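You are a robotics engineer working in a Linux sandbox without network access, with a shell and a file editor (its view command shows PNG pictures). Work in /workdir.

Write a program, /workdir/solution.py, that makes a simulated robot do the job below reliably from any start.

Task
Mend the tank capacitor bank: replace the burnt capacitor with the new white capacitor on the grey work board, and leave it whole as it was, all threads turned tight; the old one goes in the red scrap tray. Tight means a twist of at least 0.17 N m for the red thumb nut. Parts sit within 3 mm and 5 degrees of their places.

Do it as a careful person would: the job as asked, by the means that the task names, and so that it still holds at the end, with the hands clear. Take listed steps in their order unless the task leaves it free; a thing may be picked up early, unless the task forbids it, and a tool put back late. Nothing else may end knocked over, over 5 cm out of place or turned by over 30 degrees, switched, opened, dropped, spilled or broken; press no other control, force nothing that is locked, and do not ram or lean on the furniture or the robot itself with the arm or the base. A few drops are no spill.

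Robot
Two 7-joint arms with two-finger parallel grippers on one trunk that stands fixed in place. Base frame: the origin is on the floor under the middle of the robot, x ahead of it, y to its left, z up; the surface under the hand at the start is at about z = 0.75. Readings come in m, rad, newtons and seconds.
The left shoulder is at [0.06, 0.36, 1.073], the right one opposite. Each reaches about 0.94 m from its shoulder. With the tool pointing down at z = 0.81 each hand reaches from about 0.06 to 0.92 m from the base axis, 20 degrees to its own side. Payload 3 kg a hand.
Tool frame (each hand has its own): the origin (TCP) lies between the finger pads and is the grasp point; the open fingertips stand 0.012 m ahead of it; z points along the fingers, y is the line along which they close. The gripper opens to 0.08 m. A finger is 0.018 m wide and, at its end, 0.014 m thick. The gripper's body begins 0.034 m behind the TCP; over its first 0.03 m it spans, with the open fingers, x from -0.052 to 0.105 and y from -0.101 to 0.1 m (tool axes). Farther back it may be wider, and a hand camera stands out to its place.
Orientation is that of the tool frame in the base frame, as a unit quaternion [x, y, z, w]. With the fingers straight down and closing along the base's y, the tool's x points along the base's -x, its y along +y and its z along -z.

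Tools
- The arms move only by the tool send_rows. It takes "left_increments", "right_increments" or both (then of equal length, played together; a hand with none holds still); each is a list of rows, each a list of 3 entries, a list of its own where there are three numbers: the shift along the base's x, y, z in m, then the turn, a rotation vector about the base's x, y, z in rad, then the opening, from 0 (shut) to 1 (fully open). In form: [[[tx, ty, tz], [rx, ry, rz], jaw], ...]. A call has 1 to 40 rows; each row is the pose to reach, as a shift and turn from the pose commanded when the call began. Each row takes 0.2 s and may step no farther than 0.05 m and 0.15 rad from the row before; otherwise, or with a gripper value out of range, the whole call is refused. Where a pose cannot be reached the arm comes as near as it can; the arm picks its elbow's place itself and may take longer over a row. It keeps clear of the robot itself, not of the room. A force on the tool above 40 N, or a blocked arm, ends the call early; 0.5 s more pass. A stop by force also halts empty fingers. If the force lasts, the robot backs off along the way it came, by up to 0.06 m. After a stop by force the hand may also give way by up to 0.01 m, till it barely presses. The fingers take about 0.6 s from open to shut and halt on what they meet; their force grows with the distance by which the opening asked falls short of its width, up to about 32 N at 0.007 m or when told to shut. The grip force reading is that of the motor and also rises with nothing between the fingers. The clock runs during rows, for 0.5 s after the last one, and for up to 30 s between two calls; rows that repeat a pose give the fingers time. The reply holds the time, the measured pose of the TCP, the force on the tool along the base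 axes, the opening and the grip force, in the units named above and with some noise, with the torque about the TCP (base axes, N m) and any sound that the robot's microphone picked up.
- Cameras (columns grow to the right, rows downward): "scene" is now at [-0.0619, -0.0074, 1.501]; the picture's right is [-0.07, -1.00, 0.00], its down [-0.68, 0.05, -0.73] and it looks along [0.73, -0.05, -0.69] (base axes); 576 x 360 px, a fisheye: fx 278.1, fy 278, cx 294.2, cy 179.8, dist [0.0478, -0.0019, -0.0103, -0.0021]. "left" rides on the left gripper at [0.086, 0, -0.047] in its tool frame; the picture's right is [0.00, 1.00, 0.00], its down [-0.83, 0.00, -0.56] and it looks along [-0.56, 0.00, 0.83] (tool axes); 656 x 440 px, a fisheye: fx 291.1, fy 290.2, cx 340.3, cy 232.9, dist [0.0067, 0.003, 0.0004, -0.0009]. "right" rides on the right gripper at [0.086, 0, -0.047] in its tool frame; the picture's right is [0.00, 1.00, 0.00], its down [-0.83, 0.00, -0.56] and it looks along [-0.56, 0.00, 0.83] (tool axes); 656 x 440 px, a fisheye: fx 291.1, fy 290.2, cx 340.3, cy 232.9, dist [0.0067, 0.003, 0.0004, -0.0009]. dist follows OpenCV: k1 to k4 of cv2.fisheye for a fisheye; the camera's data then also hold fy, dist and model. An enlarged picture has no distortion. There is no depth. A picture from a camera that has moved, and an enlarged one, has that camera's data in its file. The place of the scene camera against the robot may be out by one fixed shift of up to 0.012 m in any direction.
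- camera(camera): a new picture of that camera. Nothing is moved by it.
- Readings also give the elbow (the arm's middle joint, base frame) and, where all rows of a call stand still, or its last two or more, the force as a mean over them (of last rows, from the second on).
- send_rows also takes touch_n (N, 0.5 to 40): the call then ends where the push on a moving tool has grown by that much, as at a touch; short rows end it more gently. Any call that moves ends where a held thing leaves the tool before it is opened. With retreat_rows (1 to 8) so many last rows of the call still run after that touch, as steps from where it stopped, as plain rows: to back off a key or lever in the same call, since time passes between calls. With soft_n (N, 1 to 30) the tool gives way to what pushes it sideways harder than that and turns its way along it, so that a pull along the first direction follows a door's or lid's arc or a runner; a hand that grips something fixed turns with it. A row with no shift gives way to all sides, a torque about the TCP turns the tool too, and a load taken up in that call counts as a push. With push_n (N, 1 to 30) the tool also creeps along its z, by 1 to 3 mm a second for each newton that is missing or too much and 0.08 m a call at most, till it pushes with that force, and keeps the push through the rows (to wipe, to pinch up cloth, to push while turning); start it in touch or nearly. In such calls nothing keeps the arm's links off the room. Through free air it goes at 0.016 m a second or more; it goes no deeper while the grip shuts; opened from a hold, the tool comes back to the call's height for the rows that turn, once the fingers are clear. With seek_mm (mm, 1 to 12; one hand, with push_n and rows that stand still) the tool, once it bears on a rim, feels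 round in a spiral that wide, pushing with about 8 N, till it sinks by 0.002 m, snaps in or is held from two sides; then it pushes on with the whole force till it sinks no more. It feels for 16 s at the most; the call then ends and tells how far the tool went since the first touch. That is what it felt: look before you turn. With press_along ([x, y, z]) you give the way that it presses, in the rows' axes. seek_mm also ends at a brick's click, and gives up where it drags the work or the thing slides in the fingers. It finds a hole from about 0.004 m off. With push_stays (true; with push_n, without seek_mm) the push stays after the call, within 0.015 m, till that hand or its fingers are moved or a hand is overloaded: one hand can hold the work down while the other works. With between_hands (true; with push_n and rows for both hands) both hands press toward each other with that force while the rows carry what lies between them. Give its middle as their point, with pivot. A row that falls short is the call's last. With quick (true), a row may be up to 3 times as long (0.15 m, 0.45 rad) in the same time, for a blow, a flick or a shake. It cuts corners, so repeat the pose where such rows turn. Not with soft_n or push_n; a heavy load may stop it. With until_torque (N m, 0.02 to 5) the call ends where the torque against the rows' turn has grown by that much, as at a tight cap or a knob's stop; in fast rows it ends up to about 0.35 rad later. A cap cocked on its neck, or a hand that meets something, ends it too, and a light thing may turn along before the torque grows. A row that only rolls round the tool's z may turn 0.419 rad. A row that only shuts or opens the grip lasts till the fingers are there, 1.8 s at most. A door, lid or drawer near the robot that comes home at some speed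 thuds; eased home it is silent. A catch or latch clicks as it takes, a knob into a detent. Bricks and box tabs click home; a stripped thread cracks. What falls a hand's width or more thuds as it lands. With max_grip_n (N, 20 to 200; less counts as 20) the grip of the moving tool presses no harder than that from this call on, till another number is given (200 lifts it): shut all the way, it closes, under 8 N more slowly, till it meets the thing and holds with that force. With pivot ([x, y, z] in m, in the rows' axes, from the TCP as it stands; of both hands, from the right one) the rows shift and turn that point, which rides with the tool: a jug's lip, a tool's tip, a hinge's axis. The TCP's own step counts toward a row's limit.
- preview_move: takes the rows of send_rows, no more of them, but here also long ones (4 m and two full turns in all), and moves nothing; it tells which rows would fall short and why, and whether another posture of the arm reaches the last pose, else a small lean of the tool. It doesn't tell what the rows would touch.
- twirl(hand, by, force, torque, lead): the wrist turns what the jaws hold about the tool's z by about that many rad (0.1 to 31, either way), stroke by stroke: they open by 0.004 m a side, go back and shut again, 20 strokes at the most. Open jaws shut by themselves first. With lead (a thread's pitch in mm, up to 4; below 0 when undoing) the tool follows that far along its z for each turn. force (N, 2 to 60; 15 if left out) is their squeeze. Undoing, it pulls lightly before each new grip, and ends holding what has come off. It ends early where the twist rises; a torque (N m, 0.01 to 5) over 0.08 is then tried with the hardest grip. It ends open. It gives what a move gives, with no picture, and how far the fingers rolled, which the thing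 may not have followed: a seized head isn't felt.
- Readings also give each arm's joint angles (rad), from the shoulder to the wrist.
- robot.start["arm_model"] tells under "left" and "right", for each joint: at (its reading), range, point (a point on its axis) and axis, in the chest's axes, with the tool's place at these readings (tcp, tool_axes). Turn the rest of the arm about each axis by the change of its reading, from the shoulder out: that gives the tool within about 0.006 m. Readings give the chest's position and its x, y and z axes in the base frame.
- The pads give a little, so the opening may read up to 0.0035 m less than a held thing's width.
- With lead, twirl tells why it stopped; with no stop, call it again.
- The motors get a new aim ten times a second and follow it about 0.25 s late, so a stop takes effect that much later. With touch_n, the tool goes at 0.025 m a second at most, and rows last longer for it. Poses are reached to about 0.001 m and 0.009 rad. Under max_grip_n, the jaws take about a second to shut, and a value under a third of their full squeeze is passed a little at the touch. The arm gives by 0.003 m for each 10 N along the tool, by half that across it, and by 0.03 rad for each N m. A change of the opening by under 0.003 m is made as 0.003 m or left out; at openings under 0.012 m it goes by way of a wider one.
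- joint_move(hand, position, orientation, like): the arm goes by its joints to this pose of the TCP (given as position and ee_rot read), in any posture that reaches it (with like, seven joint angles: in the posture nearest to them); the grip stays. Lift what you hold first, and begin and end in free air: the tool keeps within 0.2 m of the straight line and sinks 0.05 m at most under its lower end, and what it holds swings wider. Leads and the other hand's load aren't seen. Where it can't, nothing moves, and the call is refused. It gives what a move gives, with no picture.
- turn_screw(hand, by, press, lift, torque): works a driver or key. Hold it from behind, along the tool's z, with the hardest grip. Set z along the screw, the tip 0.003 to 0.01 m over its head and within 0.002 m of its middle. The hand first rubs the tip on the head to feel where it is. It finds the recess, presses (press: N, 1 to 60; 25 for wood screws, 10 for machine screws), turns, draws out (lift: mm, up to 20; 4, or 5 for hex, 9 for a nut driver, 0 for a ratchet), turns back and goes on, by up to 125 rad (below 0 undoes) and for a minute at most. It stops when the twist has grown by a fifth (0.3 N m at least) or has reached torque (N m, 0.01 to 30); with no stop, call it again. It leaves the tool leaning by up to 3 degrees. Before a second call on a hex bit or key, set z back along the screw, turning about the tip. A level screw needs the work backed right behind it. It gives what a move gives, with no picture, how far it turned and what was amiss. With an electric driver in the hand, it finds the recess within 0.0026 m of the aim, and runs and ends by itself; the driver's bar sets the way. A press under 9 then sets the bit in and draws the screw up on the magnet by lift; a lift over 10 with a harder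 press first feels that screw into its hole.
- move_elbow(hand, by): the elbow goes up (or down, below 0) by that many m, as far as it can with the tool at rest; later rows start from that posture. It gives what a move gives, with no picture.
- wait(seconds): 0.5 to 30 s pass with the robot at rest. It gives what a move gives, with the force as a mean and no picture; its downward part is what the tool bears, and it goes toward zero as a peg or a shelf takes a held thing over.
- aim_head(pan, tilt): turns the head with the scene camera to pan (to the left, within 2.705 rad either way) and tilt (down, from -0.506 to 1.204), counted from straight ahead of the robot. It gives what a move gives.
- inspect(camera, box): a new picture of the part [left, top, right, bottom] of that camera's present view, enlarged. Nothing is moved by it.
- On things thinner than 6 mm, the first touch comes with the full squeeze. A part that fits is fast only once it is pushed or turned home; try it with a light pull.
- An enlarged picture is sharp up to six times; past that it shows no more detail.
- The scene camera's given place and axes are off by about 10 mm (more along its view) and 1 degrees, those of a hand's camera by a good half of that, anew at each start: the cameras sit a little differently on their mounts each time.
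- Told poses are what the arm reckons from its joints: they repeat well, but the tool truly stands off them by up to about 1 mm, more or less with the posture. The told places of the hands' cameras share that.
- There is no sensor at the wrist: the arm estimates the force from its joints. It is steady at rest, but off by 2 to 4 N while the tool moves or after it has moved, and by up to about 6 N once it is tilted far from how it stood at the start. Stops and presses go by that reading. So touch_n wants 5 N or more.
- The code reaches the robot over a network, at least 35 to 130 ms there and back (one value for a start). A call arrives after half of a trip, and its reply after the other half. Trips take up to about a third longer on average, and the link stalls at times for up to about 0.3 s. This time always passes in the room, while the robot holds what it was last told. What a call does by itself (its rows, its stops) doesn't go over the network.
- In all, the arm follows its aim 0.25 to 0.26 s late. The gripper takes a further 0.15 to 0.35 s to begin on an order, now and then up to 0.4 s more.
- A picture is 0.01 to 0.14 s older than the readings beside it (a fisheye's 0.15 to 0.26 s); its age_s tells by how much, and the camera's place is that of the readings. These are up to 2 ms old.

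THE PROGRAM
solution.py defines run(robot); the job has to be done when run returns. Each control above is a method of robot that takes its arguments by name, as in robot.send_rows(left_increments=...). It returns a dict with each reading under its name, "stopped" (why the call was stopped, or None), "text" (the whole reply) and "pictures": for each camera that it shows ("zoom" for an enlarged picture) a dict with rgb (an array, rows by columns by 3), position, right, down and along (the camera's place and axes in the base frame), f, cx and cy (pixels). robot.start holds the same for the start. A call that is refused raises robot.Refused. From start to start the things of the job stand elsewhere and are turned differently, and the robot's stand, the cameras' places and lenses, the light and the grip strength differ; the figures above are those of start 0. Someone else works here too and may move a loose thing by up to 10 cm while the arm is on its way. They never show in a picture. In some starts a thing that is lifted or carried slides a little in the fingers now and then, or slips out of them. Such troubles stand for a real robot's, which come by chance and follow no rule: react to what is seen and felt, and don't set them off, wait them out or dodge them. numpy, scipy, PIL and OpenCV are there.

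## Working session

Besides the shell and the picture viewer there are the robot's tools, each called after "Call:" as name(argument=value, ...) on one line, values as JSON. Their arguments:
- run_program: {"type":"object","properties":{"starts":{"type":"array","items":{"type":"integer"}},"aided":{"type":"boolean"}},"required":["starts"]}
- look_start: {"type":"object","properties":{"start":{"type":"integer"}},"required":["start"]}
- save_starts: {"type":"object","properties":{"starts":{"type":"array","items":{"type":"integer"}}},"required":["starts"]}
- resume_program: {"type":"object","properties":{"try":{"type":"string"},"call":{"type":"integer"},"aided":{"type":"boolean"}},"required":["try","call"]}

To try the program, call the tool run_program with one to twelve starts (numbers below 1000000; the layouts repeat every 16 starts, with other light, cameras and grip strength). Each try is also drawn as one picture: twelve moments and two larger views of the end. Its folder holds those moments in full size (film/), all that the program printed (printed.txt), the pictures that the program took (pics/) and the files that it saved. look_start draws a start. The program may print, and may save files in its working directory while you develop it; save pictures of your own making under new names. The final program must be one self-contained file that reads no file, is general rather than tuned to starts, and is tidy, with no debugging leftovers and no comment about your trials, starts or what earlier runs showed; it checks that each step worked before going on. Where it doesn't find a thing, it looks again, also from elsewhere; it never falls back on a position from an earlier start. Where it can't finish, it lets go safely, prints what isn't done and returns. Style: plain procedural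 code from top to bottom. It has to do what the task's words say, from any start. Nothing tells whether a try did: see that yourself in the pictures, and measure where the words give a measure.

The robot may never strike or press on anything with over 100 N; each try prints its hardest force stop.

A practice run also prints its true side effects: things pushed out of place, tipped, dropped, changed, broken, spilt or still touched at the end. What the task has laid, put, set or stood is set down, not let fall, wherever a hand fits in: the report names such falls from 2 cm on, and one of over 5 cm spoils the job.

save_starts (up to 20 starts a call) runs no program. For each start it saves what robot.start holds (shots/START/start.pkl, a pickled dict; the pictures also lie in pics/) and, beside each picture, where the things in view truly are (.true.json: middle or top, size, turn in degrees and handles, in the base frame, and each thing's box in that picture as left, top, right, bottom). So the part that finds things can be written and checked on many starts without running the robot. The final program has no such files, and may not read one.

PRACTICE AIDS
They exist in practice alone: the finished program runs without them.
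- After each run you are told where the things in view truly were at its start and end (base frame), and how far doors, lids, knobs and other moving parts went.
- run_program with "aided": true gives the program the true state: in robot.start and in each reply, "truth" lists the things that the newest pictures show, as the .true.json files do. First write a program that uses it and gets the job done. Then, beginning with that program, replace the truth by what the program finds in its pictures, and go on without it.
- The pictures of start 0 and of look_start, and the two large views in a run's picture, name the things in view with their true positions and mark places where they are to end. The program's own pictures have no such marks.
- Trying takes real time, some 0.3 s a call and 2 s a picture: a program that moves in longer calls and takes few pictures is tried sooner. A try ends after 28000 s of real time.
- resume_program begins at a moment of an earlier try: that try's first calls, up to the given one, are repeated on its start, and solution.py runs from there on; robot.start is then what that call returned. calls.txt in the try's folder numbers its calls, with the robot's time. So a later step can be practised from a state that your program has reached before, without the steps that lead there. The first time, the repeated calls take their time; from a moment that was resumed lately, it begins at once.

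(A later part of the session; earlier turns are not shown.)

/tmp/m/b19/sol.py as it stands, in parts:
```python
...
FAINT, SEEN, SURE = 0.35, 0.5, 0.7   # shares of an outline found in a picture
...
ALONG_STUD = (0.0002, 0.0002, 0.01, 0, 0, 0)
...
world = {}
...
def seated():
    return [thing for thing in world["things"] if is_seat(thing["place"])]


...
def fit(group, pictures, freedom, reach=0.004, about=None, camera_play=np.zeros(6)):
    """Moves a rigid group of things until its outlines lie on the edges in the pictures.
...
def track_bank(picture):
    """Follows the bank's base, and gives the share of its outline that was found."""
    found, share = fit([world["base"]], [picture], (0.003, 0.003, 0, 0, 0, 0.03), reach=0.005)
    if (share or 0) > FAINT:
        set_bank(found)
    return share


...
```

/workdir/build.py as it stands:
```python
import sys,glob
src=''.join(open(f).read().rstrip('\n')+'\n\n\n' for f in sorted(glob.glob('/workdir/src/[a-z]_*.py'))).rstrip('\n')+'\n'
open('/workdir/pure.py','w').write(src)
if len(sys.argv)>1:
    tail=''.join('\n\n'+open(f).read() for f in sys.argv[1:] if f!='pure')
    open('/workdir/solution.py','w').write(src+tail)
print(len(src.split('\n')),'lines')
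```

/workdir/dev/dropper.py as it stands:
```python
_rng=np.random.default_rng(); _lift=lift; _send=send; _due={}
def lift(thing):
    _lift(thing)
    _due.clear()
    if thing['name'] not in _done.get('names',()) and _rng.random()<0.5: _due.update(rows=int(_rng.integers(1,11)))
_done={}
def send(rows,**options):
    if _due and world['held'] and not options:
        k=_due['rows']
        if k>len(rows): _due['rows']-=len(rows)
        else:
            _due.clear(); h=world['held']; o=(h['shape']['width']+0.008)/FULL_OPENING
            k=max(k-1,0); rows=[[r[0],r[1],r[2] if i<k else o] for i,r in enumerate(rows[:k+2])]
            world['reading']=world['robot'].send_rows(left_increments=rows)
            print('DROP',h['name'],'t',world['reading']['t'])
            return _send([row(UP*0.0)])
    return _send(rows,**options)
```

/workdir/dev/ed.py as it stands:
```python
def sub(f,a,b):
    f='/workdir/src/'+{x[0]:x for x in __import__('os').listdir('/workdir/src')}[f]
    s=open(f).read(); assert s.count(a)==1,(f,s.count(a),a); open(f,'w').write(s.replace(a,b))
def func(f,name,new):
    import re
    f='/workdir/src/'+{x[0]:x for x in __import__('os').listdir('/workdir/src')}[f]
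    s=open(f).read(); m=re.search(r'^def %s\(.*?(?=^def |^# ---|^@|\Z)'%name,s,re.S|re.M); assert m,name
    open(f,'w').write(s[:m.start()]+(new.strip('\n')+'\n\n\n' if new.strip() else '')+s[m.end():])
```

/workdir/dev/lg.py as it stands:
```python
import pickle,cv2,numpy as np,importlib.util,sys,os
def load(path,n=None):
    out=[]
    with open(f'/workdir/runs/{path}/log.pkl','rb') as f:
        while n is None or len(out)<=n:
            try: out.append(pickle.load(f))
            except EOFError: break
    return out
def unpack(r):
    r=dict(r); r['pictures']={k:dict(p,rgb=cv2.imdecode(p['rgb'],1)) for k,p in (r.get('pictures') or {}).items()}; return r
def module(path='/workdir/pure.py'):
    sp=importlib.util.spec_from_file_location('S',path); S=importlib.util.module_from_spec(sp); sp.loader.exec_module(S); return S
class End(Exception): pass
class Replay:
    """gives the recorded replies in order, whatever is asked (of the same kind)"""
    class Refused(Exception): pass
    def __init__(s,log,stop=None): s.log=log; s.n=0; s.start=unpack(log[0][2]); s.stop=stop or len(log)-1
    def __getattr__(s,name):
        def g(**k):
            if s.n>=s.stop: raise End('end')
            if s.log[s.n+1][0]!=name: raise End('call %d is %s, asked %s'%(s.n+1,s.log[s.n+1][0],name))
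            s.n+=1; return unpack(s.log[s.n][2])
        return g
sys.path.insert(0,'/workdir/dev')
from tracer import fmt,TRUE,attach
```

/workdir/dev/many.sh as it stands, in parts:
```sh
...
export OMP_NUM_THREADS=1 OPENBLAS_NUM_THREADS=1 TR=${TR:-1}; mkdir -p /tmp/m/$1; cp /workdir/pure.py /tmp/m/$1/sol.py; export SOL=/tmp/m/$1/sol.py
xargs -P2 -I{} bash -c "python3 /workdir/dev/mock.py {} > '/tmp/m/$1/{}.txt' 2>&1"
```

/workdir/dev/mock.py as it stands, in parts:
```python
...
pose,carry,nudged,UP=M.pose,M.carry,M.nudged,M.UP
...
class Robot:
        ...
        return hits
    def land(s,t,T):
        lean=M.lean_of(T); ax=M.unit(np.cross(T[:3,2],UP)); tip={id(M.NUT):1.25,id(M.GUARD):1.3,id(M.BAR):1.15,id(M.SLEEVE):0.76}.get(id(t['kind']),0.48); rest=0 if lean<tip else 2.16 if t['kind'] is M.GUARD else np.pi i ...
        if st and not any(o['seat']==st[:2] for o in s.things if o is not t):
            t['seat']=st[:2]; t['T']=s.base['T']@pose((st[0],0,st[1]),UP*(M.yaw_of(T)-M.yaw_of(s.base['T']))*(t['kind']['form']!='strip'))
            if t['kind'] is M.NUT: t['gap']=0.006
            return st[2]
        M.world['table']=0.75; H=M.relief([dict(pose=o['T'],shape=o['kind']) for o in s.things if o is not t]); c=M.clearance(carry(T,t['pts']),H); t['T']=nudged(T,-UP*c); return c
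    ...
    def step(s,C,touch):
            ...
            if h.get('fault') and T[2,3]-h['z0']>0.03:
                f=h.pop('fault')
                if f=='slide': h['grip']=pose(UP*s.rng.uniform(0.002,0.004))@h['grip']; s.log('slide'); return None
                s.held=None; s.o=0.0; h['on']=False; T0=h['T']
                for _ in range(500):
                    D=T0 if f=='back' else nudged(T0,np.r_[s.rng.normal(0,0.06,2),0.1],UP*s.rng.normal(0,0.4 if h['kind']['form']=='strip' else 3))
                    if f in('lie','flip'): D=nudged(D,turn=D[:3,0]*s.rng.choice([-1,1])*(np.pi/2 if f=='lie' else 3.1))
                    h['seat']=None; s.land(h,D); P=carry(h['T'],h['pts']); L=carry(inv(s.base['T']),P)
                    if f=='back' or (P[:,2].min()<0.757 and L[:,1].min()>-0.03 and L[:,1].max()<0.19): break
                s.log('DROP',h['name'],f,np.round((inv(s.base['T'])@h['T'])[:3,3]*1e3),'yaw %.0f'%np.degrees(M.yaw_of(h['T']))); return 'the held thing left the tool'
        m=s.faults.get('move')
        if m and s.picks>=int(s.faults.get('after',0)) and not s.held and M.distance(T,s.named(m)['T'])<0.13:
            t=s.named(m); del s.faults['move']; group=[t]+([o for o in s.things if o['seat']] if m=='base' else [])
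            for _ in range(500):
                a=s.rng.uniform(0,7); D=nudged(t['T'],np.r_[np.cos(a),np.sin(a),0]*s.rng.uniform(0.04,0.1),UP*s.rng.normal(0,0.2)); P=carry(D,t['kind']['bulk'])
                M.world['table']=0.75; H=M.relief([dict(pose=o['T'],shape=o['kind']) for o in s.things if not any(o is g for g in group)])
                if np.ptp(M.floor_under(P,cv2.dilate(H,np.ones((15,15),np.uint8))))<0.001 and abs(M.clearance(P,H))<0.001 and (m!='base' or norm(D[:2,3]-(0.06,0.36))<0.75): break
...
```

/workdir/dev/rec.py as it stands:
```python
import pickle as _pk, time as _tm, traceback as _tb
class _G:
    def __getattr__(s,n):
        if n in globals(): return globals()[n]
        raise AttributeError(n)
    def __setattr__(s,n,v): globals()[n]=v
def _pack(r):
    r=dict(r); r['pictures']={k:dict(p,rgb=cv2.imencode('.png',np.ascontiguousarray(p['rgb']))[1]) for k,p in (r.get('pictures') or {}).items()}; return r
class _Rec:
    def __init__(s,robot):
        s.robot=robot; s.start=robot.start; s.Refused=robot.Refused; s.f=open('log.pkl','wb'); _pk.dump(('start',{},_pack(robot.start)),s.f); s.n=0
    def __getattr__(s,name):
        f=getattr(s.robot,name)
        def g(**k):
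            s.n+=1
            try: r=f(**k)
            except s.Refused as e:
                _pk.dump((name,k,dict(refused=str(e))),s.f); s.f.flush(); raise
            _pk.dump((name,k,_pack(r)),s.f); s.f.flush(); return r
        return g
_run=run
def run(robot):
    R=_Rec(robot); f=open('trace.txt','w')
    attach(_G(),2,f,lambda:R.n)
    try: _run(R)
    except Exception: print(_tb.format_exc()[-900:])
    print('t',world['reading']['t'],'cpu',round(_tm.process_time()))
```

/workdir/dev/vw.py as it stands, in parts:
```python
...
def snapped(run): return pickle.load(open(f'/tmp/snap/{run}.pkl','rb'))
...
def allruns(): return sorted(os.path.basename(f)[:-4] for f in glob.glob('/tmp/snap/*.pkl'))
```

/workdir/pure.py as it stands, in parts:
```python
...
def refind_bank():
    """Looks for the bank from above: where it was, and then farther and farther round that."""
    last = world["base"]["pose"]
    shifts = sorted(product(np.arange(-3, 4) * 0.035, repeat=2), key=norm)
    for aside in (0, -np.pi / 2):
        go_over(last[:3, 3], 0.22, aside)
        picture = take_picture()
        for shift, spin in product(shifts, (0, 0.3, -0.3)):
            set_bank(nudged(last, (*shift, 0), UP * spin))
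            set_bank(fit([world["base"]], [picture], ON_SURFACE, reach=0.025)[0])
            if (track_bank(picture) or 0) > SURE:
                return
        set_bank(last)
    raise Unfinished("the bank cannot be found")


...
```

```bash
cd /workdir && grep -A40 "DROP" "/tmp/m/b19/10 8 drop12=up drop10=lie.txt" | cut -c1-170 | head -70; echo; grep -A22 "DROP" "/tmp/m/b19/3 2 drop14=flip.txt" | cut -c1-170; cat dev/t55.py
```

```text
   [mock 363] DROP sleeve1 lie [-86. 137.   7.] yaw 149
Looking for the sleeve 2 again: it slipped out of the fingers.
 366.0  > find sleeve 2
 369.2     search sleeve 2 (pic) = (<-87.8 136.0 3.5 y102.9 l90.0>,1) 
 375.5     search sleeve 2 (pic,pic) 0.06 = (<-68.6 139.8 3.5 y-82.6 l90.0>,0.9247) 
 375.5     search sleeve 2 (pic,pic) 0.06 = (<-85.5 137.3 7.4 y103.2 l89.8>,1) 
 375.5     examine sleeve 2 <-87.8 136.0 3.5 y102.9 l90.0> = True <-68.6 139.8 3.5 y-82.6 l90.0> loose
   [mock 382] pick 11 sleeve1 grip [-7.8  0.2  3.5] heading -128 tilt 0.00
   [mock 392] touch ['table']
 392.2     sink 0.7663 0.008 = 0.0002763 F[0.0, 0.0, 0.0]
   [mock 393] release sleeve1 [-192.  131.    3.] fall 8.0 lean 1.57
 395.0     search sleeve 2 (pic) = (<-192.4 139.0 -5.6 y-2.4 l0.0>,0.7086) 
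 395.0  > find sleeve 2
 397.3     search sleeve 2 (pic) = (<-192.2 139.7 -5.6 y-2.7 l0.0>,1) 
 402.9     search sleeve 2 (pic,pic) 0.06 = (<-193.3 148.5 3.5 y7.2 l90.0>,1) 
 402.9     search sleeve 2 (pic,pic) 0.06 = (<-193.3 148.5 3.4 y7.2 l89.9>,1) 
 402.9     examine sleeve 2 <-192.2 139.7 -5.6 y-2.7 l0.0> = True <-193.3 148.5 3.5 y7.2 l90.0> loose
   [mock 413] pick 12 sleeve1 grip [-11.5  -0.1   3.5] heading -38 tilt -0.38
   [mock 421] touch ['table']
 421.2     sink 0.768 0.008 = -0.0005455 F[0.0, 0.0, 0.0]
   [mock 422] release sleeve1 [-193.  132.    3.] fall 10.4 lean 1.57
 424.0     search sleeve 2 (pic) = (<-191.3 140.3 -5.6 y-1.0 l0.0>,0.7778) 
 424.0  > find sleeve 2
 426.1     search sleeve 2 (pic) = (<-192.0 150.0 3.5 y-0.9 l90.0>,1) 
 431.6     search sleeve 2 (pic,pic) 0.06 = (<-191.9 150.0 3.5 y-0.6 l90.0>,1) 
 431.6     search sleeve 2 (pic,pic) 0.06 = (<-192.0 150.0 3.4 y-0.5 l90.0>,1) 
 431.6     examine sleeve 2 <-192.0 150.0 3.5 y-0.9 l90.0> = True <-191.9 150.0 3.5 y-0.6 l90.0> loose
   [mock 442] pick 13 sleeve1 grip [-11.4   0.    3.6] heading -46 tilt -0.38
   [mock 449] touch ['table']
 449.8     sink 0.7675 0.008 = 8.538e-05 F[0.0, 0.0, 0.0]
   [mock 450] release sleeve1 [-193.  132.    3.] fall 10.4 lean 1.57
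 452.6     search sleeve 2 (pic) = (<-191.5 140.6 -5.6 y5.6 l0.0>,0.7086) 
 452.6  > find sleeve 2
 454.7     search sleeve 2 (pic) = (<-192.0 150.0 3.5 y-0.4 l90.0>,1) 
 460.3     search sleeve 2 (pic,pic) 0.06 = (<-191.9 150.0 3.5 y0.1 l90.0>,1) 
 460.3     search sleeve 2 (pic,pic) 0.06 = (<-192.0 150.0 3.4 y0.1 l89.9>,1) 
 460.3     examine sleeve 2 <-192.0 150.0 3.5 y-0.4 l90.0> = True <-191.9 150.0 3.5 y0.1 l90.0> loose
   [mock 470] pick 14 sleeve1 grip [-10.5   0.    3.9] heading -45 tilt -0.38
   [mock 478] touch ['table']
 478.3     sink 0.7681 0.008 = 0.0002612 F[0.0, 0.0, 0.0]
   [mock 479] release sleeve1 [-191.  132.    3.] fall 10.5 lean 1.57

   [mock 435] DROP nut0 flip [-85. 101.  13.] yaw -127
Looking for the nut 1 again: it slipped out of the fingers.
 438.7  > find nut 1
 441.9     search nut 1 (pic) = (<-85.3 100.3 -6.0 y159.8 l0.0>,1) 
 447.6     search nut 1 (pic,pic) 0.06 = (<-85.8 100.8 -6.0 y166.5 l0.0>,1) 
 447.6     search nut 1 (pic,pic) 0.06 = (<-85.3 101.0 -3.7 y158.8 l0.4>,1) 
 447.6     examine nut 1 <-85.3 100.3 -6.0 y159.8 l0.0> = True <-85.8 100.8 7.0 y166.5 l0.0> loose
Stopped: the fingers cannot get round the nut 1. Not done: putting the bank together, tightening the nuts.
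 447.6  > withdraw
VERDICT ['nut0', 'nut1 loose'] t 457 own cpu 14 pictures 48
"""where can a fallen part be gripped? t55.py name lean [yaw]"""
from vw import *
import time
S=module(); inv=np.linalg.inv
name,lean=sys.argv[1],float(sys.argv[2]); yaws=[float(a) for a in sys.argv[3:]] or [0]
ev=snapped('018_start45'); st=[e[2] for e in ev if e[2]['held']==name][0]
by=restore(S,st); S.world['held']=None; S.arm_agrees=lambda f:True
for t in by.values():
    t.setdefault('toppled',False); t.setdefault('known',None)
th=by[name]; th['place']='loose'; H=S.relief(S.others(th)); B=by['bank']['pose']
def place(x,y,yaw):
    T=B@S.pose((x,y,0.2),(0,0,yaw))@S.pose(turn=(lean,0,0)); T=S.nudged(T,(S.carry(B,(x,y,0))-S.carry(T,(0,0,th['shape']['top']/2)))*(1,1,0))
    P=S.carry(T,th['shape']['bulk']); T=S.nudged(T,-S.UP*S.clearance(P,H)); return T,S.carry(T,th['shape']['bulk'])[:,2].min()
for yaw in yaws:
  print(name,lean,'yaw',yaw,'cols x=-160,-115,-60,0,60,115,140')
  for y in (0.13,0.08,0.056,0.028,-0.028,-0.06):
    o=[]
    for x in (-0.16,-0.115,-0.06,0,0.06,0.115,0.14):
        T,low=place(x,y,yaw); th.update(pose=T,toppled=abs(lean)>0.45)
        if low>0.771: o.append('    .   '); continue
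        t0=time.time(); g=S.plan_grasp(th,'parked')
        if g is None: o.append('   --   '); continue
        th['grip']=inv(g)@T; r=S.plan_release(th,'parked')
        o.append('%5.2f>%2.0f'%(S.hand_angles(g)[1],np.degrees(S.lean_of(r@th['grip']))))
    print('%4.0f'%(y*1e3),*o,flush=True)
```

```bash
cd /workdir && grep -B3 -A60 "MOVED" "/tmp/m/b19/9 10 move=base after=3.txt" | cut -c1-170; cat dev/tracer.py
```

```text
 225.8     sink 0.7676 0.008 = -7.655e-05 F[0.0, 0.0, 0.0]
   [mock 226] release guard [  0. 158.  -6.] fall -0.1 lean 0.00
 228.6  > transfer sleeve 1 parked
   [mock 235] MOVED base [19. 57.  0.]
Looking for the sleeve 1 again: the fingers did not close on it.
 239.6     track_bank = 0.09939 <10.2 5.3 0.1 y-2.3 l0.0> 0.09939
 239.6  > refind_bank
 243.5     track_bank = 0.1067 <10.0 17.7 0.1 y-8.5 l0.0> 0.1067
 243.5     track_bank = 0.03613 <-12.6 12.7 0.1 y-2.6 l0.0> 0.03613
 243.5     track_bank = 0.1551 <2.6 -1.0 0.1 y-16.1 l0.0> 0.1551
 243.5     track_bank = 0.1928 <-31.3 37.4 0.1 y-15.7 l0.0> 0.1928
 243.5     track_bank = 0.05562 <-20.5 36.1 0.1 y9.5 l0.0> 0.05562
 243.5     track_bank = 0.1928 <-31.3 37.3 0.1 y-15.7 l0.0> 0.1928
 243.5     track_bank = 0.04852 <-36.8 10.1 0.1 y-16.1 l0.0> 0.04852
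 243.5     track_bank = 0.04804 <11.1 -29.5 0.1 y25.5 l0.0> 0.04804
 243.5     track_bank = 0 <-24.3 -24.9 0.1 y-17.1 l0.0> 0
 243.5     track_bank = 0.162 <13.9 40.2 0.1 y7.6 l0.0> 0.162
 243.5     track_bank = 0.1426 <13.7 40.9 0.1 y7.2 l0.0> 0.1426
 243.5     track_bank = 0.2571 <10.4 25.6 0.1 y-15.7 l0.0> 0.2571
 243.5     track_bank = 0.1551 <2.6 -1.0 0.1 y-16.1 l0.0> 0.1551
 243.5     track_bank = 0.2571 <10.4 25.6 0.1 y-15.7 l0.0> 0.2571
 243.5     track_bank = 0.0566 <63.1 -38.8 0.1 y-37.2 l0.0> 0.0566
 243.5     track_bank = 0.05543 <-46.6 10.6 0.1 y-24.8 l0.0> 0.05543
 243.5     track_bank = 0.06247 <-55.7 26.2 0.1 y-3.9 l0.0> 0.06247
 243.5     track_bank = 0.0786 <-40.8 20.9 0.1 y-23.0 l0.0> 0.0786
 243.5     track_bank = 0.6401 <19.2 57.3 0.1 y-15.6 l0.0> 0.6401
 243.5     track_bank = 0.1438 <13.2 42.5 0.1 y6.5 l0.0> 0.1438
 243.5     track_bank = 0.6401 <19.2 57.3 0.1 y-15.6 l0.0> 0.6401
 243.5     track_bank = 0.04852 <-36.8 10.1 0.1 y-16.1 l0.0> 0.04852
 243.5     track_bank = 0.1551 <2.6 -1.0 0.1 y-16.1 l0.0> 0.1551
 243.5     track_bank = 0 <0.4 -49.6 0.1 y-17.1 l0.0> 0
 243.5     track_bank = 0.2403 <62.4 11.1 0.1 y-15.7 l0.0> 0.2403
 243.5     track_bank = 0.03154 <43.5 -21.2 0.1 y39.3 l0.0> 0.03154
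 243.5     track_bank = 0.2543 <62.2 11.1 0.1 y-15.6 l0.0> 0.2543
 243.5     track_bank = 0.103 <-21.7 51.2 0.1 y-0.4 l0.0> 0.103
 243.5     track_bank = 0.09307 <-63.4 53.1 0.1 y2.1 l0.0> 0.09307
 243.5     track_bank = 0.1869 <-31.4 37.3 0.1 y-15.7 l0.0> 0.1869
 243.5     track_bank = 0 <-49.1 -49.6 0.1 y0.1 l0.0> 0
 243.5     track_bank = 0 <-49.1 -49.6 0.1 y17.2 l0.0> 0
 243.5     track_bank = 0.03668 <-26.4 -43.3 0.1 y-130.3 l0.0> 0.03668
 243.5     track_bank = 0.6401 <19.2 57.3 0.1 y-15.6 l0.0> 0.6401
 243.5     track_bank = 0.1293 <63.2 47.5 0.1 y5.1 l0.0> 0.1293
 243.5     track_bank = 0.3854 <62.6 45.2 0.1 y-15.7 l0.0> 0.3854
 243.5     track_bank = 0.09388 <64.5 -19.8 0.1 y-10.3 l0.0> 0.09388
 243.5     track_bank = 0.151 <66.2 -10.5 0.1 y0.6 l0.0> 0.151
 243.5     track_bank = 0.141 <66.4 -62.3 0.1 y0.4 l0.0> 0.141
 243.5     track_bank = 0.1372 <-62.1 46.0 0.1 y-15.7 l0.0> 0.1372
 243.5     track_bank = 0.05497 <-53.0 32.2 0.1 y15.4 l0.0> 0.05497
 243.5     track_bank = 0.03636 <-74.1 24.2 0.1 y-33.8 l0.0> 0.03636
 243.5     track_bank = 0.1694 <-22.9 96.9 0.1 y-0.1 l0.0> 0.1694
 243.5     track_bank = 0.08042 <-19.2 94.9 0.1 y27.8 l0.0> 0.08042
 243.5     track_bank = 0.3217 <-20.6 68.6 0.1 y-15.7 l0.0> 0.3217
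 243.5     track_bank = 0.006164 <-99.1 -65.0 0.1 y-0.2 l0.0> 0.006164
 243.5     track_bank = 0 <-73.7 -64.3 0.1 y0.1 l0.0> 0
 243.5     track_bank = 0 <-73.8 -24.9 0.1 y-17.1 l0.0> 0
 243.5     track_bank = 0.1111 <28.3 77.8 0.1 y-15.7 l0.0> 0.1111
 243.5     track_bank = 0.07284 <4.6 80.1 0.1 y17.7 l0.0> 0.07284
 243.5     track_bank = 0.6401 <19.2 57.3 0.1 y-15.6 l0.0> 0.6401
 243.5     track_bank = 0 <-24.3 -74.3 0.1 y0.1 l0.0> 0
 243.5     track_bank = 0.1695 <-81.8 -6.3 0.1 y90.4 l0.0> 0.1695
 243.5     track_bank = 0.03835 <7.4 60.5 0.1 y-114.1 l0.0> 0.03835
 243.5     track_bank = 0.1393 <63.2 47.4 0.1 y5.1 l0.0> 0.1393
 243.5     track_bank = 0.1075 <61.2 40.1 0.1 y15.0 l0.0> 0.1075
 243.5     track_bank = 0.3761 <64.3 44.7 0.1 y-15.6 l0.0> 0.3761
import numpy as np
from numpy.linalg import inv
TRUE=np.eye(4); TRUE[:2,:2]=np.sqrt(.5)*np.array([[1,-1],[1,1]]); TRUE[:3,3]=(0.7636,0.0567,0.756)
def fmt(v):
    if isinstance(v,np.ndarray) and v.shape==(4,4):
        L=inv(TRUE)@v; return '<%.1f %.1f %.1f y%.1f l%.1f>'%(*(L[:3,3]*1e3),np.degrees(np.arctan2(L[1,0],L[0,0])),np.degrees(np.arccos(min(1,abs(L[2,2])))))
    if isinstance(v,dict): return v.get('name','pic')
    if isinstance(v,(float,np.floating)): return '%.4g'%v
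    if isinstance(v,(tuple,list)): return '('+','.join(fmt(x) for x in v[:4])+')'
    if isinstance(v,np.ndarray): return str(v.round(3)) if v.size<7 else 'array'
    return getattr(v,'__name__',str(v))
def attach(S,level=1,file=None,count=lambda:''):
    W=S.world; st=dict(share=None)
    def out(*a): print('%6.1f'%W['reading']['t'],count(),*a,flush=True,file=file)
    def wrap(name,before=False,extra=None,when=None):
        if not hasattr(S,name): return
        f=getattr(S,name)
        def g(*a,**k):
            if before: out('>',name,*[fmt(x) for x in a])
            r=f(*a,**k)
            if not before and (when is None or when(r,a)): out('  ',name,*[fmt(x) for x in a if not (isinstance(x,dict) and 'rgb' in x)],'=',fmt(r),extra(*a) if extra else '')
            return r
        g.__name__=name; setattr(S,name,g)
    f=S.fit
    def fit(*a,**k):
        r=f(*a,**k); st['share']=r[1]; st['fit']=r[0]; return r
    S.fit=fit
    for n in ('transfer','find','refind_bank','run_down','tighten','withdraw'): wrap(n,True)
    wrap('survey_bank',extra=lambda *a:'%s mount %s share %s gain %s'%(fmt(W['base']['pose']),(W['mount']*1e3).round(1),fmt(st['share']),(W['gain']*255).round(2)))
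    wrap('gauge_height',extra=lambda *a:'table %.4f'%W['table']); wrap('bank_in'); wrap('darkest')
    wrap('spot',extra=lambda t,p:fmt(t['pose'])+' board '+fmt(W['board']['pose']))
    wrap('examine',extra=lambda t,g:fmt(t['pose'])+' '+fmt(t['place'])); wrap('search',when=lambda r,a:r[0] is not None)
    wrap('height_on_stud')
    wrap('sink',when=lambda r,a:len(a)>1 or r>0.002,extra=lambda *a:'F%s'%W['reading']['left_wrist_force'])
    wrap('track_bank',extra=lambda p:fmt(st['fit'])+' '+fmt(st['share']),when=lambda r,a:level>1 or (st['share'] or 0)<0.75)
    wrap('track',extra=lambda t,p:fmt(t['pose'])+' '+fmt(st['share']),when=lambda r,a:level>2 or (st['share'] is not None and st['share']<0.6))
    if level>1:
        wrap('track_load',extra=lambda p:'grip %s'%(W['held']['grip'][:3,3]*1e3).round(1)); wrap('aim')
        wrap('lift',extra=lambda t:'grip %s'%(t['grip'][:3,3]*1e3).round(1))
```

```bash
cd /workdir/dev && (timeout 500 python3 t55.py "nut 2" 3.1416 > /tmp/a.txt 2>&1 &) ; timeout 500 python3 t55.py "nut 2" 1.5708 0 1.57; sleep 5; cat /tmp/a.txt; sed -n '/refind_bank/,$p' "/tmp/m/b19/9 10 move=base after=3.txt" | grep -v track_bank | cut -c1-150 | head -30
```

```text
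nut 2 1.5708 yaw 0.0 cols x=-160,-115,-60,0,60,115,140
 130 -0.00>63 -0.30>54    --    -0.23>63 -0.23>63 -0.23>63 -0.23>63
  80     .       --     0.07>66 -0.00>66 -0.00>66 -0.00>66 -0.23>54
  56     .       --       --     0.38>83  0.38>83  0.38>83    --   
  28    --       --       --       --       --       --       --   
 -28    --       --       --       --       --       --       --   
 -60 -0.08>66    --       --       --       --       --       --   
nut 2 1.5708 yaw 1.57 cols x=-160,-115,-60,0,60,115,140
 130    --    -0.83>43 -0.00>54 -0.00>54 -0.00>54 -0.00>54 -0.00>54
  80     .       --       --       --       --     0.38>17  0.30>60
  56     .       --       --       --       --     0.23>26  0.15>63
  28    --       --        .        .        .       --       --   
 -28  0.07>66    --        .        .        .       --       --   
 -60    --       --       --       --       --       --       --   
nut 2 3.1416 yaw 0 cols x=-160,-115,-60,0,60,115,140
 130  0.45>106 -0.82>109 -0.07>146  0.45>106  0.45>106  0.45>106  0.45>106
  80     .       --     0.52>106  0.52>106  0.52>106  0.52>106  0.52>106
  56     .       --       --     0.52>106  0.52>106 -0.82>106  0.52>106
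  28 -0.45>126    --        .        .        .       --     0.52>106
 239.6  > refind_bank
 254.3     search nut 2 (pic) = (<95.9 80.1 0.1 y52.7 l0.0>,0.4547) 
 254.3     track nut 2 = False <96.2 79.8 0.9 y56.7 l0.0> 0.3306
 254.3     height_on_stud sleeve 1 = None 
 254.3  > find sleeve 1
 264.3     search nut 2 (pic) = (<95.8 80.0 0.1 y62.1 l0.0>,0.418) 
 264.3     track nut 2 = False <96.2 79.8 0.9 y56.7 l0.0> 0.2653
 264.3     search sleeve 1 (pic) = (<170.0 39.4 9.2 y50.3 l90.0>,0.5207) 
 267.7     search nut 2 (pic) = (<95.9 80.1 0.1 y56.9 l0.0>,0.571) 
 267.7     track nut 2 = True <96.2 79.8 0.9 y56.7 l0.0> 0.571
 271.5     search nut 2 (pic) = (<95.8 80.2 0.1 y54.7 l0.0>,0.4925) 
 271.5     track nut 2 = False <96.2 79.8 0.9 y56.7 l0.0> 0.4925
 271.5     examine sleeve 1 <170.0 39.4 9.2 y50.3 l90.0> = False None loose
 274.5     search nut 2 (pic) = (<13.6 115.8 -5.9 y55.4 l0.0>,0.2974) 
 274.5     track nut 2 = False <96.2 79.8 0.9 y56.7 l0.0> 0.2974
 274.5     search sleeve 1 (pic) = (<-107.0 143.9 3.2 y149.5 l90.0>,0.5778) 
 283.5     examine sleeve 1 <-107.0 143.9 3.2 y149.5 l90.0> = False None loose
 287.6     search sleeve 1 (pic) = (<136.5 6.3 9.2 y80.8 l90.0>,0.6096) 
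 290.8     search nut 1 (pic) = (<-109.6 79.9 0.1 y101.8 l0.0>,0.4735) 
 290.8     track nut 1 = False <-110.4 80.3 0.0 y98.2 l0.0> 0.2974
 290.8     search nut 2 (pic) = (<95.9 80.1 0.1 y57.2 l0.0>,0.5312) 
 290.8     track nut 2 = True <96.2 79.8 0.9 y56.7 l0.0> 0.5312
 294.7     search nut 2 (pic) = (<95.9 80.1 0.1 y69.8 l0.0>,0.4735) 
 294.7     track nut 2 = False <96.2 79.8 0.9 y56.7 l0.0> 0.4735
 294.7     search sleeve 1 (pic,pic) 0.06 = (<90.0 -6.4 0.1 y79.3 l0.0>,0.1863) 
 294.7     search sleeve 1 (pic,pic) 0.06 = (<108.3 33.1 70.7 y-103.8 l83.1>,0.7359) 
 294.7     examine sleeve 1 <136.5 6.3 9.2 y80.8 l90.0> = True <108.3 33.1 70.7 y-103.8 l83.1> loose
 298.5     search sleeve 1 (pic) = (<94.8 37.5 0.1 y-109.9 l0.0>,0.3725) 
 298.5     track sleeve 1 = True <108.3 33.1 70.7 y-103.8 l83.1> 0.3554
   [mock 302] touch ['bar']
```

```bash
cd /workdir/dev && cat > t58.py <<'EOF'
from vw import *
norm=np.linalg.norm
for run in allruns():
    last={}
    for kind,i,st,x in snapped(run):
        if kind!='pic' or 'truth' not in x: continue
        T=x['truth']; T=T['things'] if isinstance(T,dict) else T
        names=[t['name'] for t in T]
        for t in T:
            if names.count(t['name'])>1 or not any(k in t['name'] for k in ('tray','base','bank','board')): continue
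            c=np.array(t.get('centre') or t.get('top'))
            if t['name'] in last and norm(c-last[t['name']])>0.008: print(run,i,t['name'],(c-last[t['name']]).round(3))
            last[t['name']]=c
print(len(allruns()),last.keys())
EOF
python3 t58.py; grep -n "track_bank" "/tmp/m/b19/9 10 move=base after=3.txt" | tail -12 | cut -c1-120; grep -l "not where it was" ../runs/01[3-8]*/printed.txt
```

```text
017_start14 127 capacitor bank base [-0.013 -0.014  0.   ]
53 dict_keys(['capacitor bank base', 'grey work board', 'tank bank leaflet', 'red scrap tray', 'gate transformer board'])
305: 254.3     track_bank = 0.2566 <-108.3 -69.0 0.1 y0.0 l0.0> 0.2566
306: 254.3     track_bank = 0.2773 <-143.9 -69.0 0.1 y0.0 l0.0> 0.2773
307: 254.3     track_bank = 0.1208 <7.1 126.4 0.1 y6.4 l0.0> 0.1208
308: 254.3     track_bank = 0.1463 <8.4 118.6 0.1 y11.5 l0.0> 0.1463
309: 254.3     track_bank = 0.1291 <19.0 123.9 0.1 y-15.9 l0.0> 0.1291
310: 254.3     track_bank = 0.654 <-35.7 -135.1 0.1 y0.0 l0.0> 0.654
311: 254.3     track_bank = 0.6374 <-22.0 -135.1 0.1 y0.0 l0.0> 0.6374
312: 254.3     track_bank = 0.6374 <-56.1 -135.1 0.1 y0.0 l0.0> 0.6374
313: 254.3     track_bank = 0.4401 <123.1 28.4 0.1 y-15.6 l0.0> 0.4401
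314: 254.3     track_bank = 0.06486 <118.4 26.9 0.1 y22.8 l0.0> 0.06486
315: 254.3     track_bank = 0.3554 <139.2 23.7 0.1 y-15.7 l0.0> 0.3554
316: 254.3     track_bank = 0.5413 <37.5 -135.0 0.1 y-0.0 l0.0> 0.5413
../runs/018_start50/printed.txt
```

```bash
cd /workdir && python3 - <<'EOF'
exec(open('/workdir/dev/ed.py').read())
sub('e','''            if (track_bank(picture) or 0) > SURE:
                return
''','''            if (track_bank(picture) or 0) > FAINT:
                if (fit([world["base"], *seated()], [picture], ALONG_STUD)[1] or 0) > SURE:
                    return
''')
s=open('/workdir/dev/mock.py').read()
s=s.replace("    def land(s,t,T):\n","    def land(s,t,T):\n        if t['kind'] is M.SLEEVE and T[2,2]<-0.05: T=T@pose(UP*0.018,(np.pi,0,0))\n")
s=s.replace("if f=='back' or (P[:,2].min()<0.757 and","if f=='back' or (P[:,2].min()<0.757 and not (L[:,1].min()<0.104 and L[:,1].max()>0.096) and")
open('/workdir/dev/mock.py','w').write(s)
EOF
python3 build.py; time (cat <<'EOF' | dev/many.sh c19
0 1 drop13=flip
3 2 drop14=flip
5 4 drop13=lie
9 10 move=base after=3
10 8 drop12=up drop10=lie
4 5 drop14=flip
EOF
); grep -H -E "VERDICT|CRASH|Traceback|Stopped|Looking|OUT OF|DROP|MOVED" /tmp/m/c19/*.txt | cut -c12-190
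```

```text
1409 lines
0 1 drop13=flip.txt:   [mock 429] DROP nut1 flip [126. 177.   7.] yaw -53
0 1 drop13=flip.txt:Looking for the nut 2 again: it slipped out of the fingers.
0 1 drop13=flip.txt:VERDICT ok t 779 own cpu 21 pictures 75
10 8 drop12=up drop10=lie.txt:   [mock 362] DROP sleeve1 lie [-86. 137.   7.] yaw 149
10 8 drop12=up drop10=lie.txt:Looking for the sleeve 2 again: it slipped out of the fingers.
10 8 drop12=up drop10=lie.txt:   [mock 504] CRASH ['guard'] [0.764 0.057 0.853]
10 8 drop12=up drop10=lie.txt:VERDICT ok t 772 own cpu 17 pictures 74
3 2 drop14=flip.txt:   [mock 436] DROP nut0 flip [-111.  130.    7.] yaw -57
3 2 drop14=flip.txt:Looking for the nut 1 again: it slipped out of the fingers.
3 2 drop14=flip.txt:VERDICT ok t 773 own cpu 19 pictures 70
4 5 drop14=flip.txt:   [mock 445] DROP nut0 flip [-32. 148.   7.] yaw -45
4 5 drop14=flip.txt:Looking for the nut 1 again: it slipped out of the fingers.
4 5 drop14=flip.txt:VERDICT ok t 771 own cpu 20 pictures 71
5 4 drop13=lie.txt:   [mock 418] DROP nut1 lie [111. 142.   6.] yaw -59
5 4 drop13=lie.txt:Looking for the nut 2 again: it slipped out of the fingers.
5 4 drop13=lie.txt:VERDICT ok t 742 own cpu 16 pictures 64
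9 10 move=base after=3.txt:   [mock 234] MOVED base [19. 57.  0.]
9 10 move=base after=3.txt:Looking for the sleeve 1 again: the fingers did not close on it.
9 10 move=base after=3.txt:Stopped: the fingers cannot get round the nut 2. Not done: putting the bank together, tightening the nuts.
9 10 move=base after=3.txt:VERDICT ['nut0', 'nut1'] t 451 own cpu 22 pictures 46
real	2m26.440s
user	4m38.064s
sys	0m8.657s
```

```bash
cd /workdir && grep -B12 -A8 "CRASH" "/tmp/m/c19/10 8 drop12=up drop10=lie.txt" | cut -c1-150
```

```text
 463.4     sink 0.8347 0.008 = -0.002162 F[0.0, 0.0, 0.0]
   [mock 464] release sleeve1 seat fall -0.9 lean 0.00
 466.2     height_on_stud sleeve 2 = 0.06302 
 466.2  > transfer sleeve 1 (-0.084,0.063)
   [mock 474] pick 14 sleeve0 grip [-0.1 -0.  13.3] heading -45 tilt 0.00
 484.0     sink 0.8327 0.008 = -0.0007765 F[0.0, 0.0, 0.0]
   [mock 485] release sleeve0 seat fall -0.7 lean 0.00
 486.8     height_on_stud sleeve 1 = 0.06305 
 486.8  > transfer guard (0,0.081)
   [mock 494] pick 15 guard grip [ 0.7 -0.  16.3] heading -45 tilt 0.00
 502.4     sink 0.854 0.008 = -0.001261 F[0.0, 0.0, 0.0]
   [mock 503] release guard seat fall -1.1 lean 0.00
   [mock 504] CRASH ['guard'] [0.764 0.057 0.853]
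 505.7     height_on_stud guard = 0.08108 
 505.7  > transfer nut 2 (0.084,0.0908)
   [mock 512] pick 16 nut1 grip [ 0.5 -0.  14.2] heading -30 tilt 0.00
 520.2     sink 0.8613 0.008 = -0.0009603 F[0.0, 0.0, 0.0]
   [mock 521] release nut1 seat fall -1.1 lean 0.00
 523.0     height_on_stud nut 2 = 0.09081 
 523.0  > transfer nut 1 (-0.084,0.0908)
   [mock 530] pick 17 nut0 grip [ 1.7  0.  14.2] heading -45 tilt 0.07
```

```bash
cd /workdir && python3 - <<'EOF'
s=open('/workdir/dev/dropper.py').read()
s=s.replace("if thing['name'] not in _done.get('names',()) and _rng.random()<0.5:","if not thing['toppled'] and _rng.random()<dict(nut=.18,sleeve=.15,burnt=.4,new=.4,guard=.1,bus=.1)[thing['name'].split()[0]]:")
open('/workdir/dev/dropper.py','w').write(s)
EOF
python3 build.py dev/tracer.py dev/dropper.py dev/rec.py && cp pure.py dev/v019.py && cat dev/tail_replay.py >> dev/v019.py && cp -r src /tmp/src_019 && cat dev/snapall.sh dev/tail_replay.py dev/t43.py
```

```text
1409 lines
#!/bin/bash
# snapall.sh 017
export OMP_NUM_THREADS=1 OPENBLAS_NUM_THREADS=1
ls /workdir/runs | grep "^$1_" | xargs -P2 -I{} python3 /workdir/dev/snap.py {} /workdir/dev/v$1.py
_send=send
def send(rows,**options):
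    R=world['robot']; nxt=R.log[R.n+1] if R.n+1<len(R.log) else None
    if world['held'] and nxt and nxt[0]=='send_rows' and not options and rows[-1][2]==0 and (nxt[1].get('left_increments') or [[0,0,0]])[-1][2]>0:
        world['reading']=R.send_rows(left_increments=rows); return _send([row()])
    return _send(rows,**options)
from lg import *
import glob,re
inv=np.linalg.inv
for run in sorted(glob.glob('/workdir/runs/%s_*'%sys.argv[1])):
    run=os.path.basename(run); L=load(run); tr=open(f'/workdir/runs/{run}/trace.txt').read()
    for m in re.finditer(r' (\d+) > find (.*)',tr):
        c=int(m[1]); 
        r=L[c][2] if 'left_position' in L[c][2] else L[c-1][2]; P=(inv(TRUE)@np.r_[r['left_position'],1])[:3]*1e3
        key={'guard':'guard','nut':'nut','sleeve':'sleeve','bus':'bus bar','new':'white cap','burnt':'burnt','scrap':'tray'}[m[2].split()[0]]
        o=''
        for j in range(c,min(c+8,len(L))):
            if L[j][0]=='camera':
                T=L[j][2]['truth']; T=T['things'] if isinstance(T,dict) else T
                X=[((inv(TRUE)@np.r_[t['centre'],1])[:3]*1e3).round().astype(int).tolist()+[(t['yaw']+135+180)%360-180,t.get('tilt')] for t in T if key in t['name']]
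                o=[x for x in X if not (abs(x[1])<3 and x[4]==0 and key=='white cap')]
        e=re.findall(r'examine .*',tr[m.end():].split('> find')[0])
        print(run[4:],c,m[2],'hand',P.round().astype(int),o,'|',e[-1].split('=')[1] if e else None)
```

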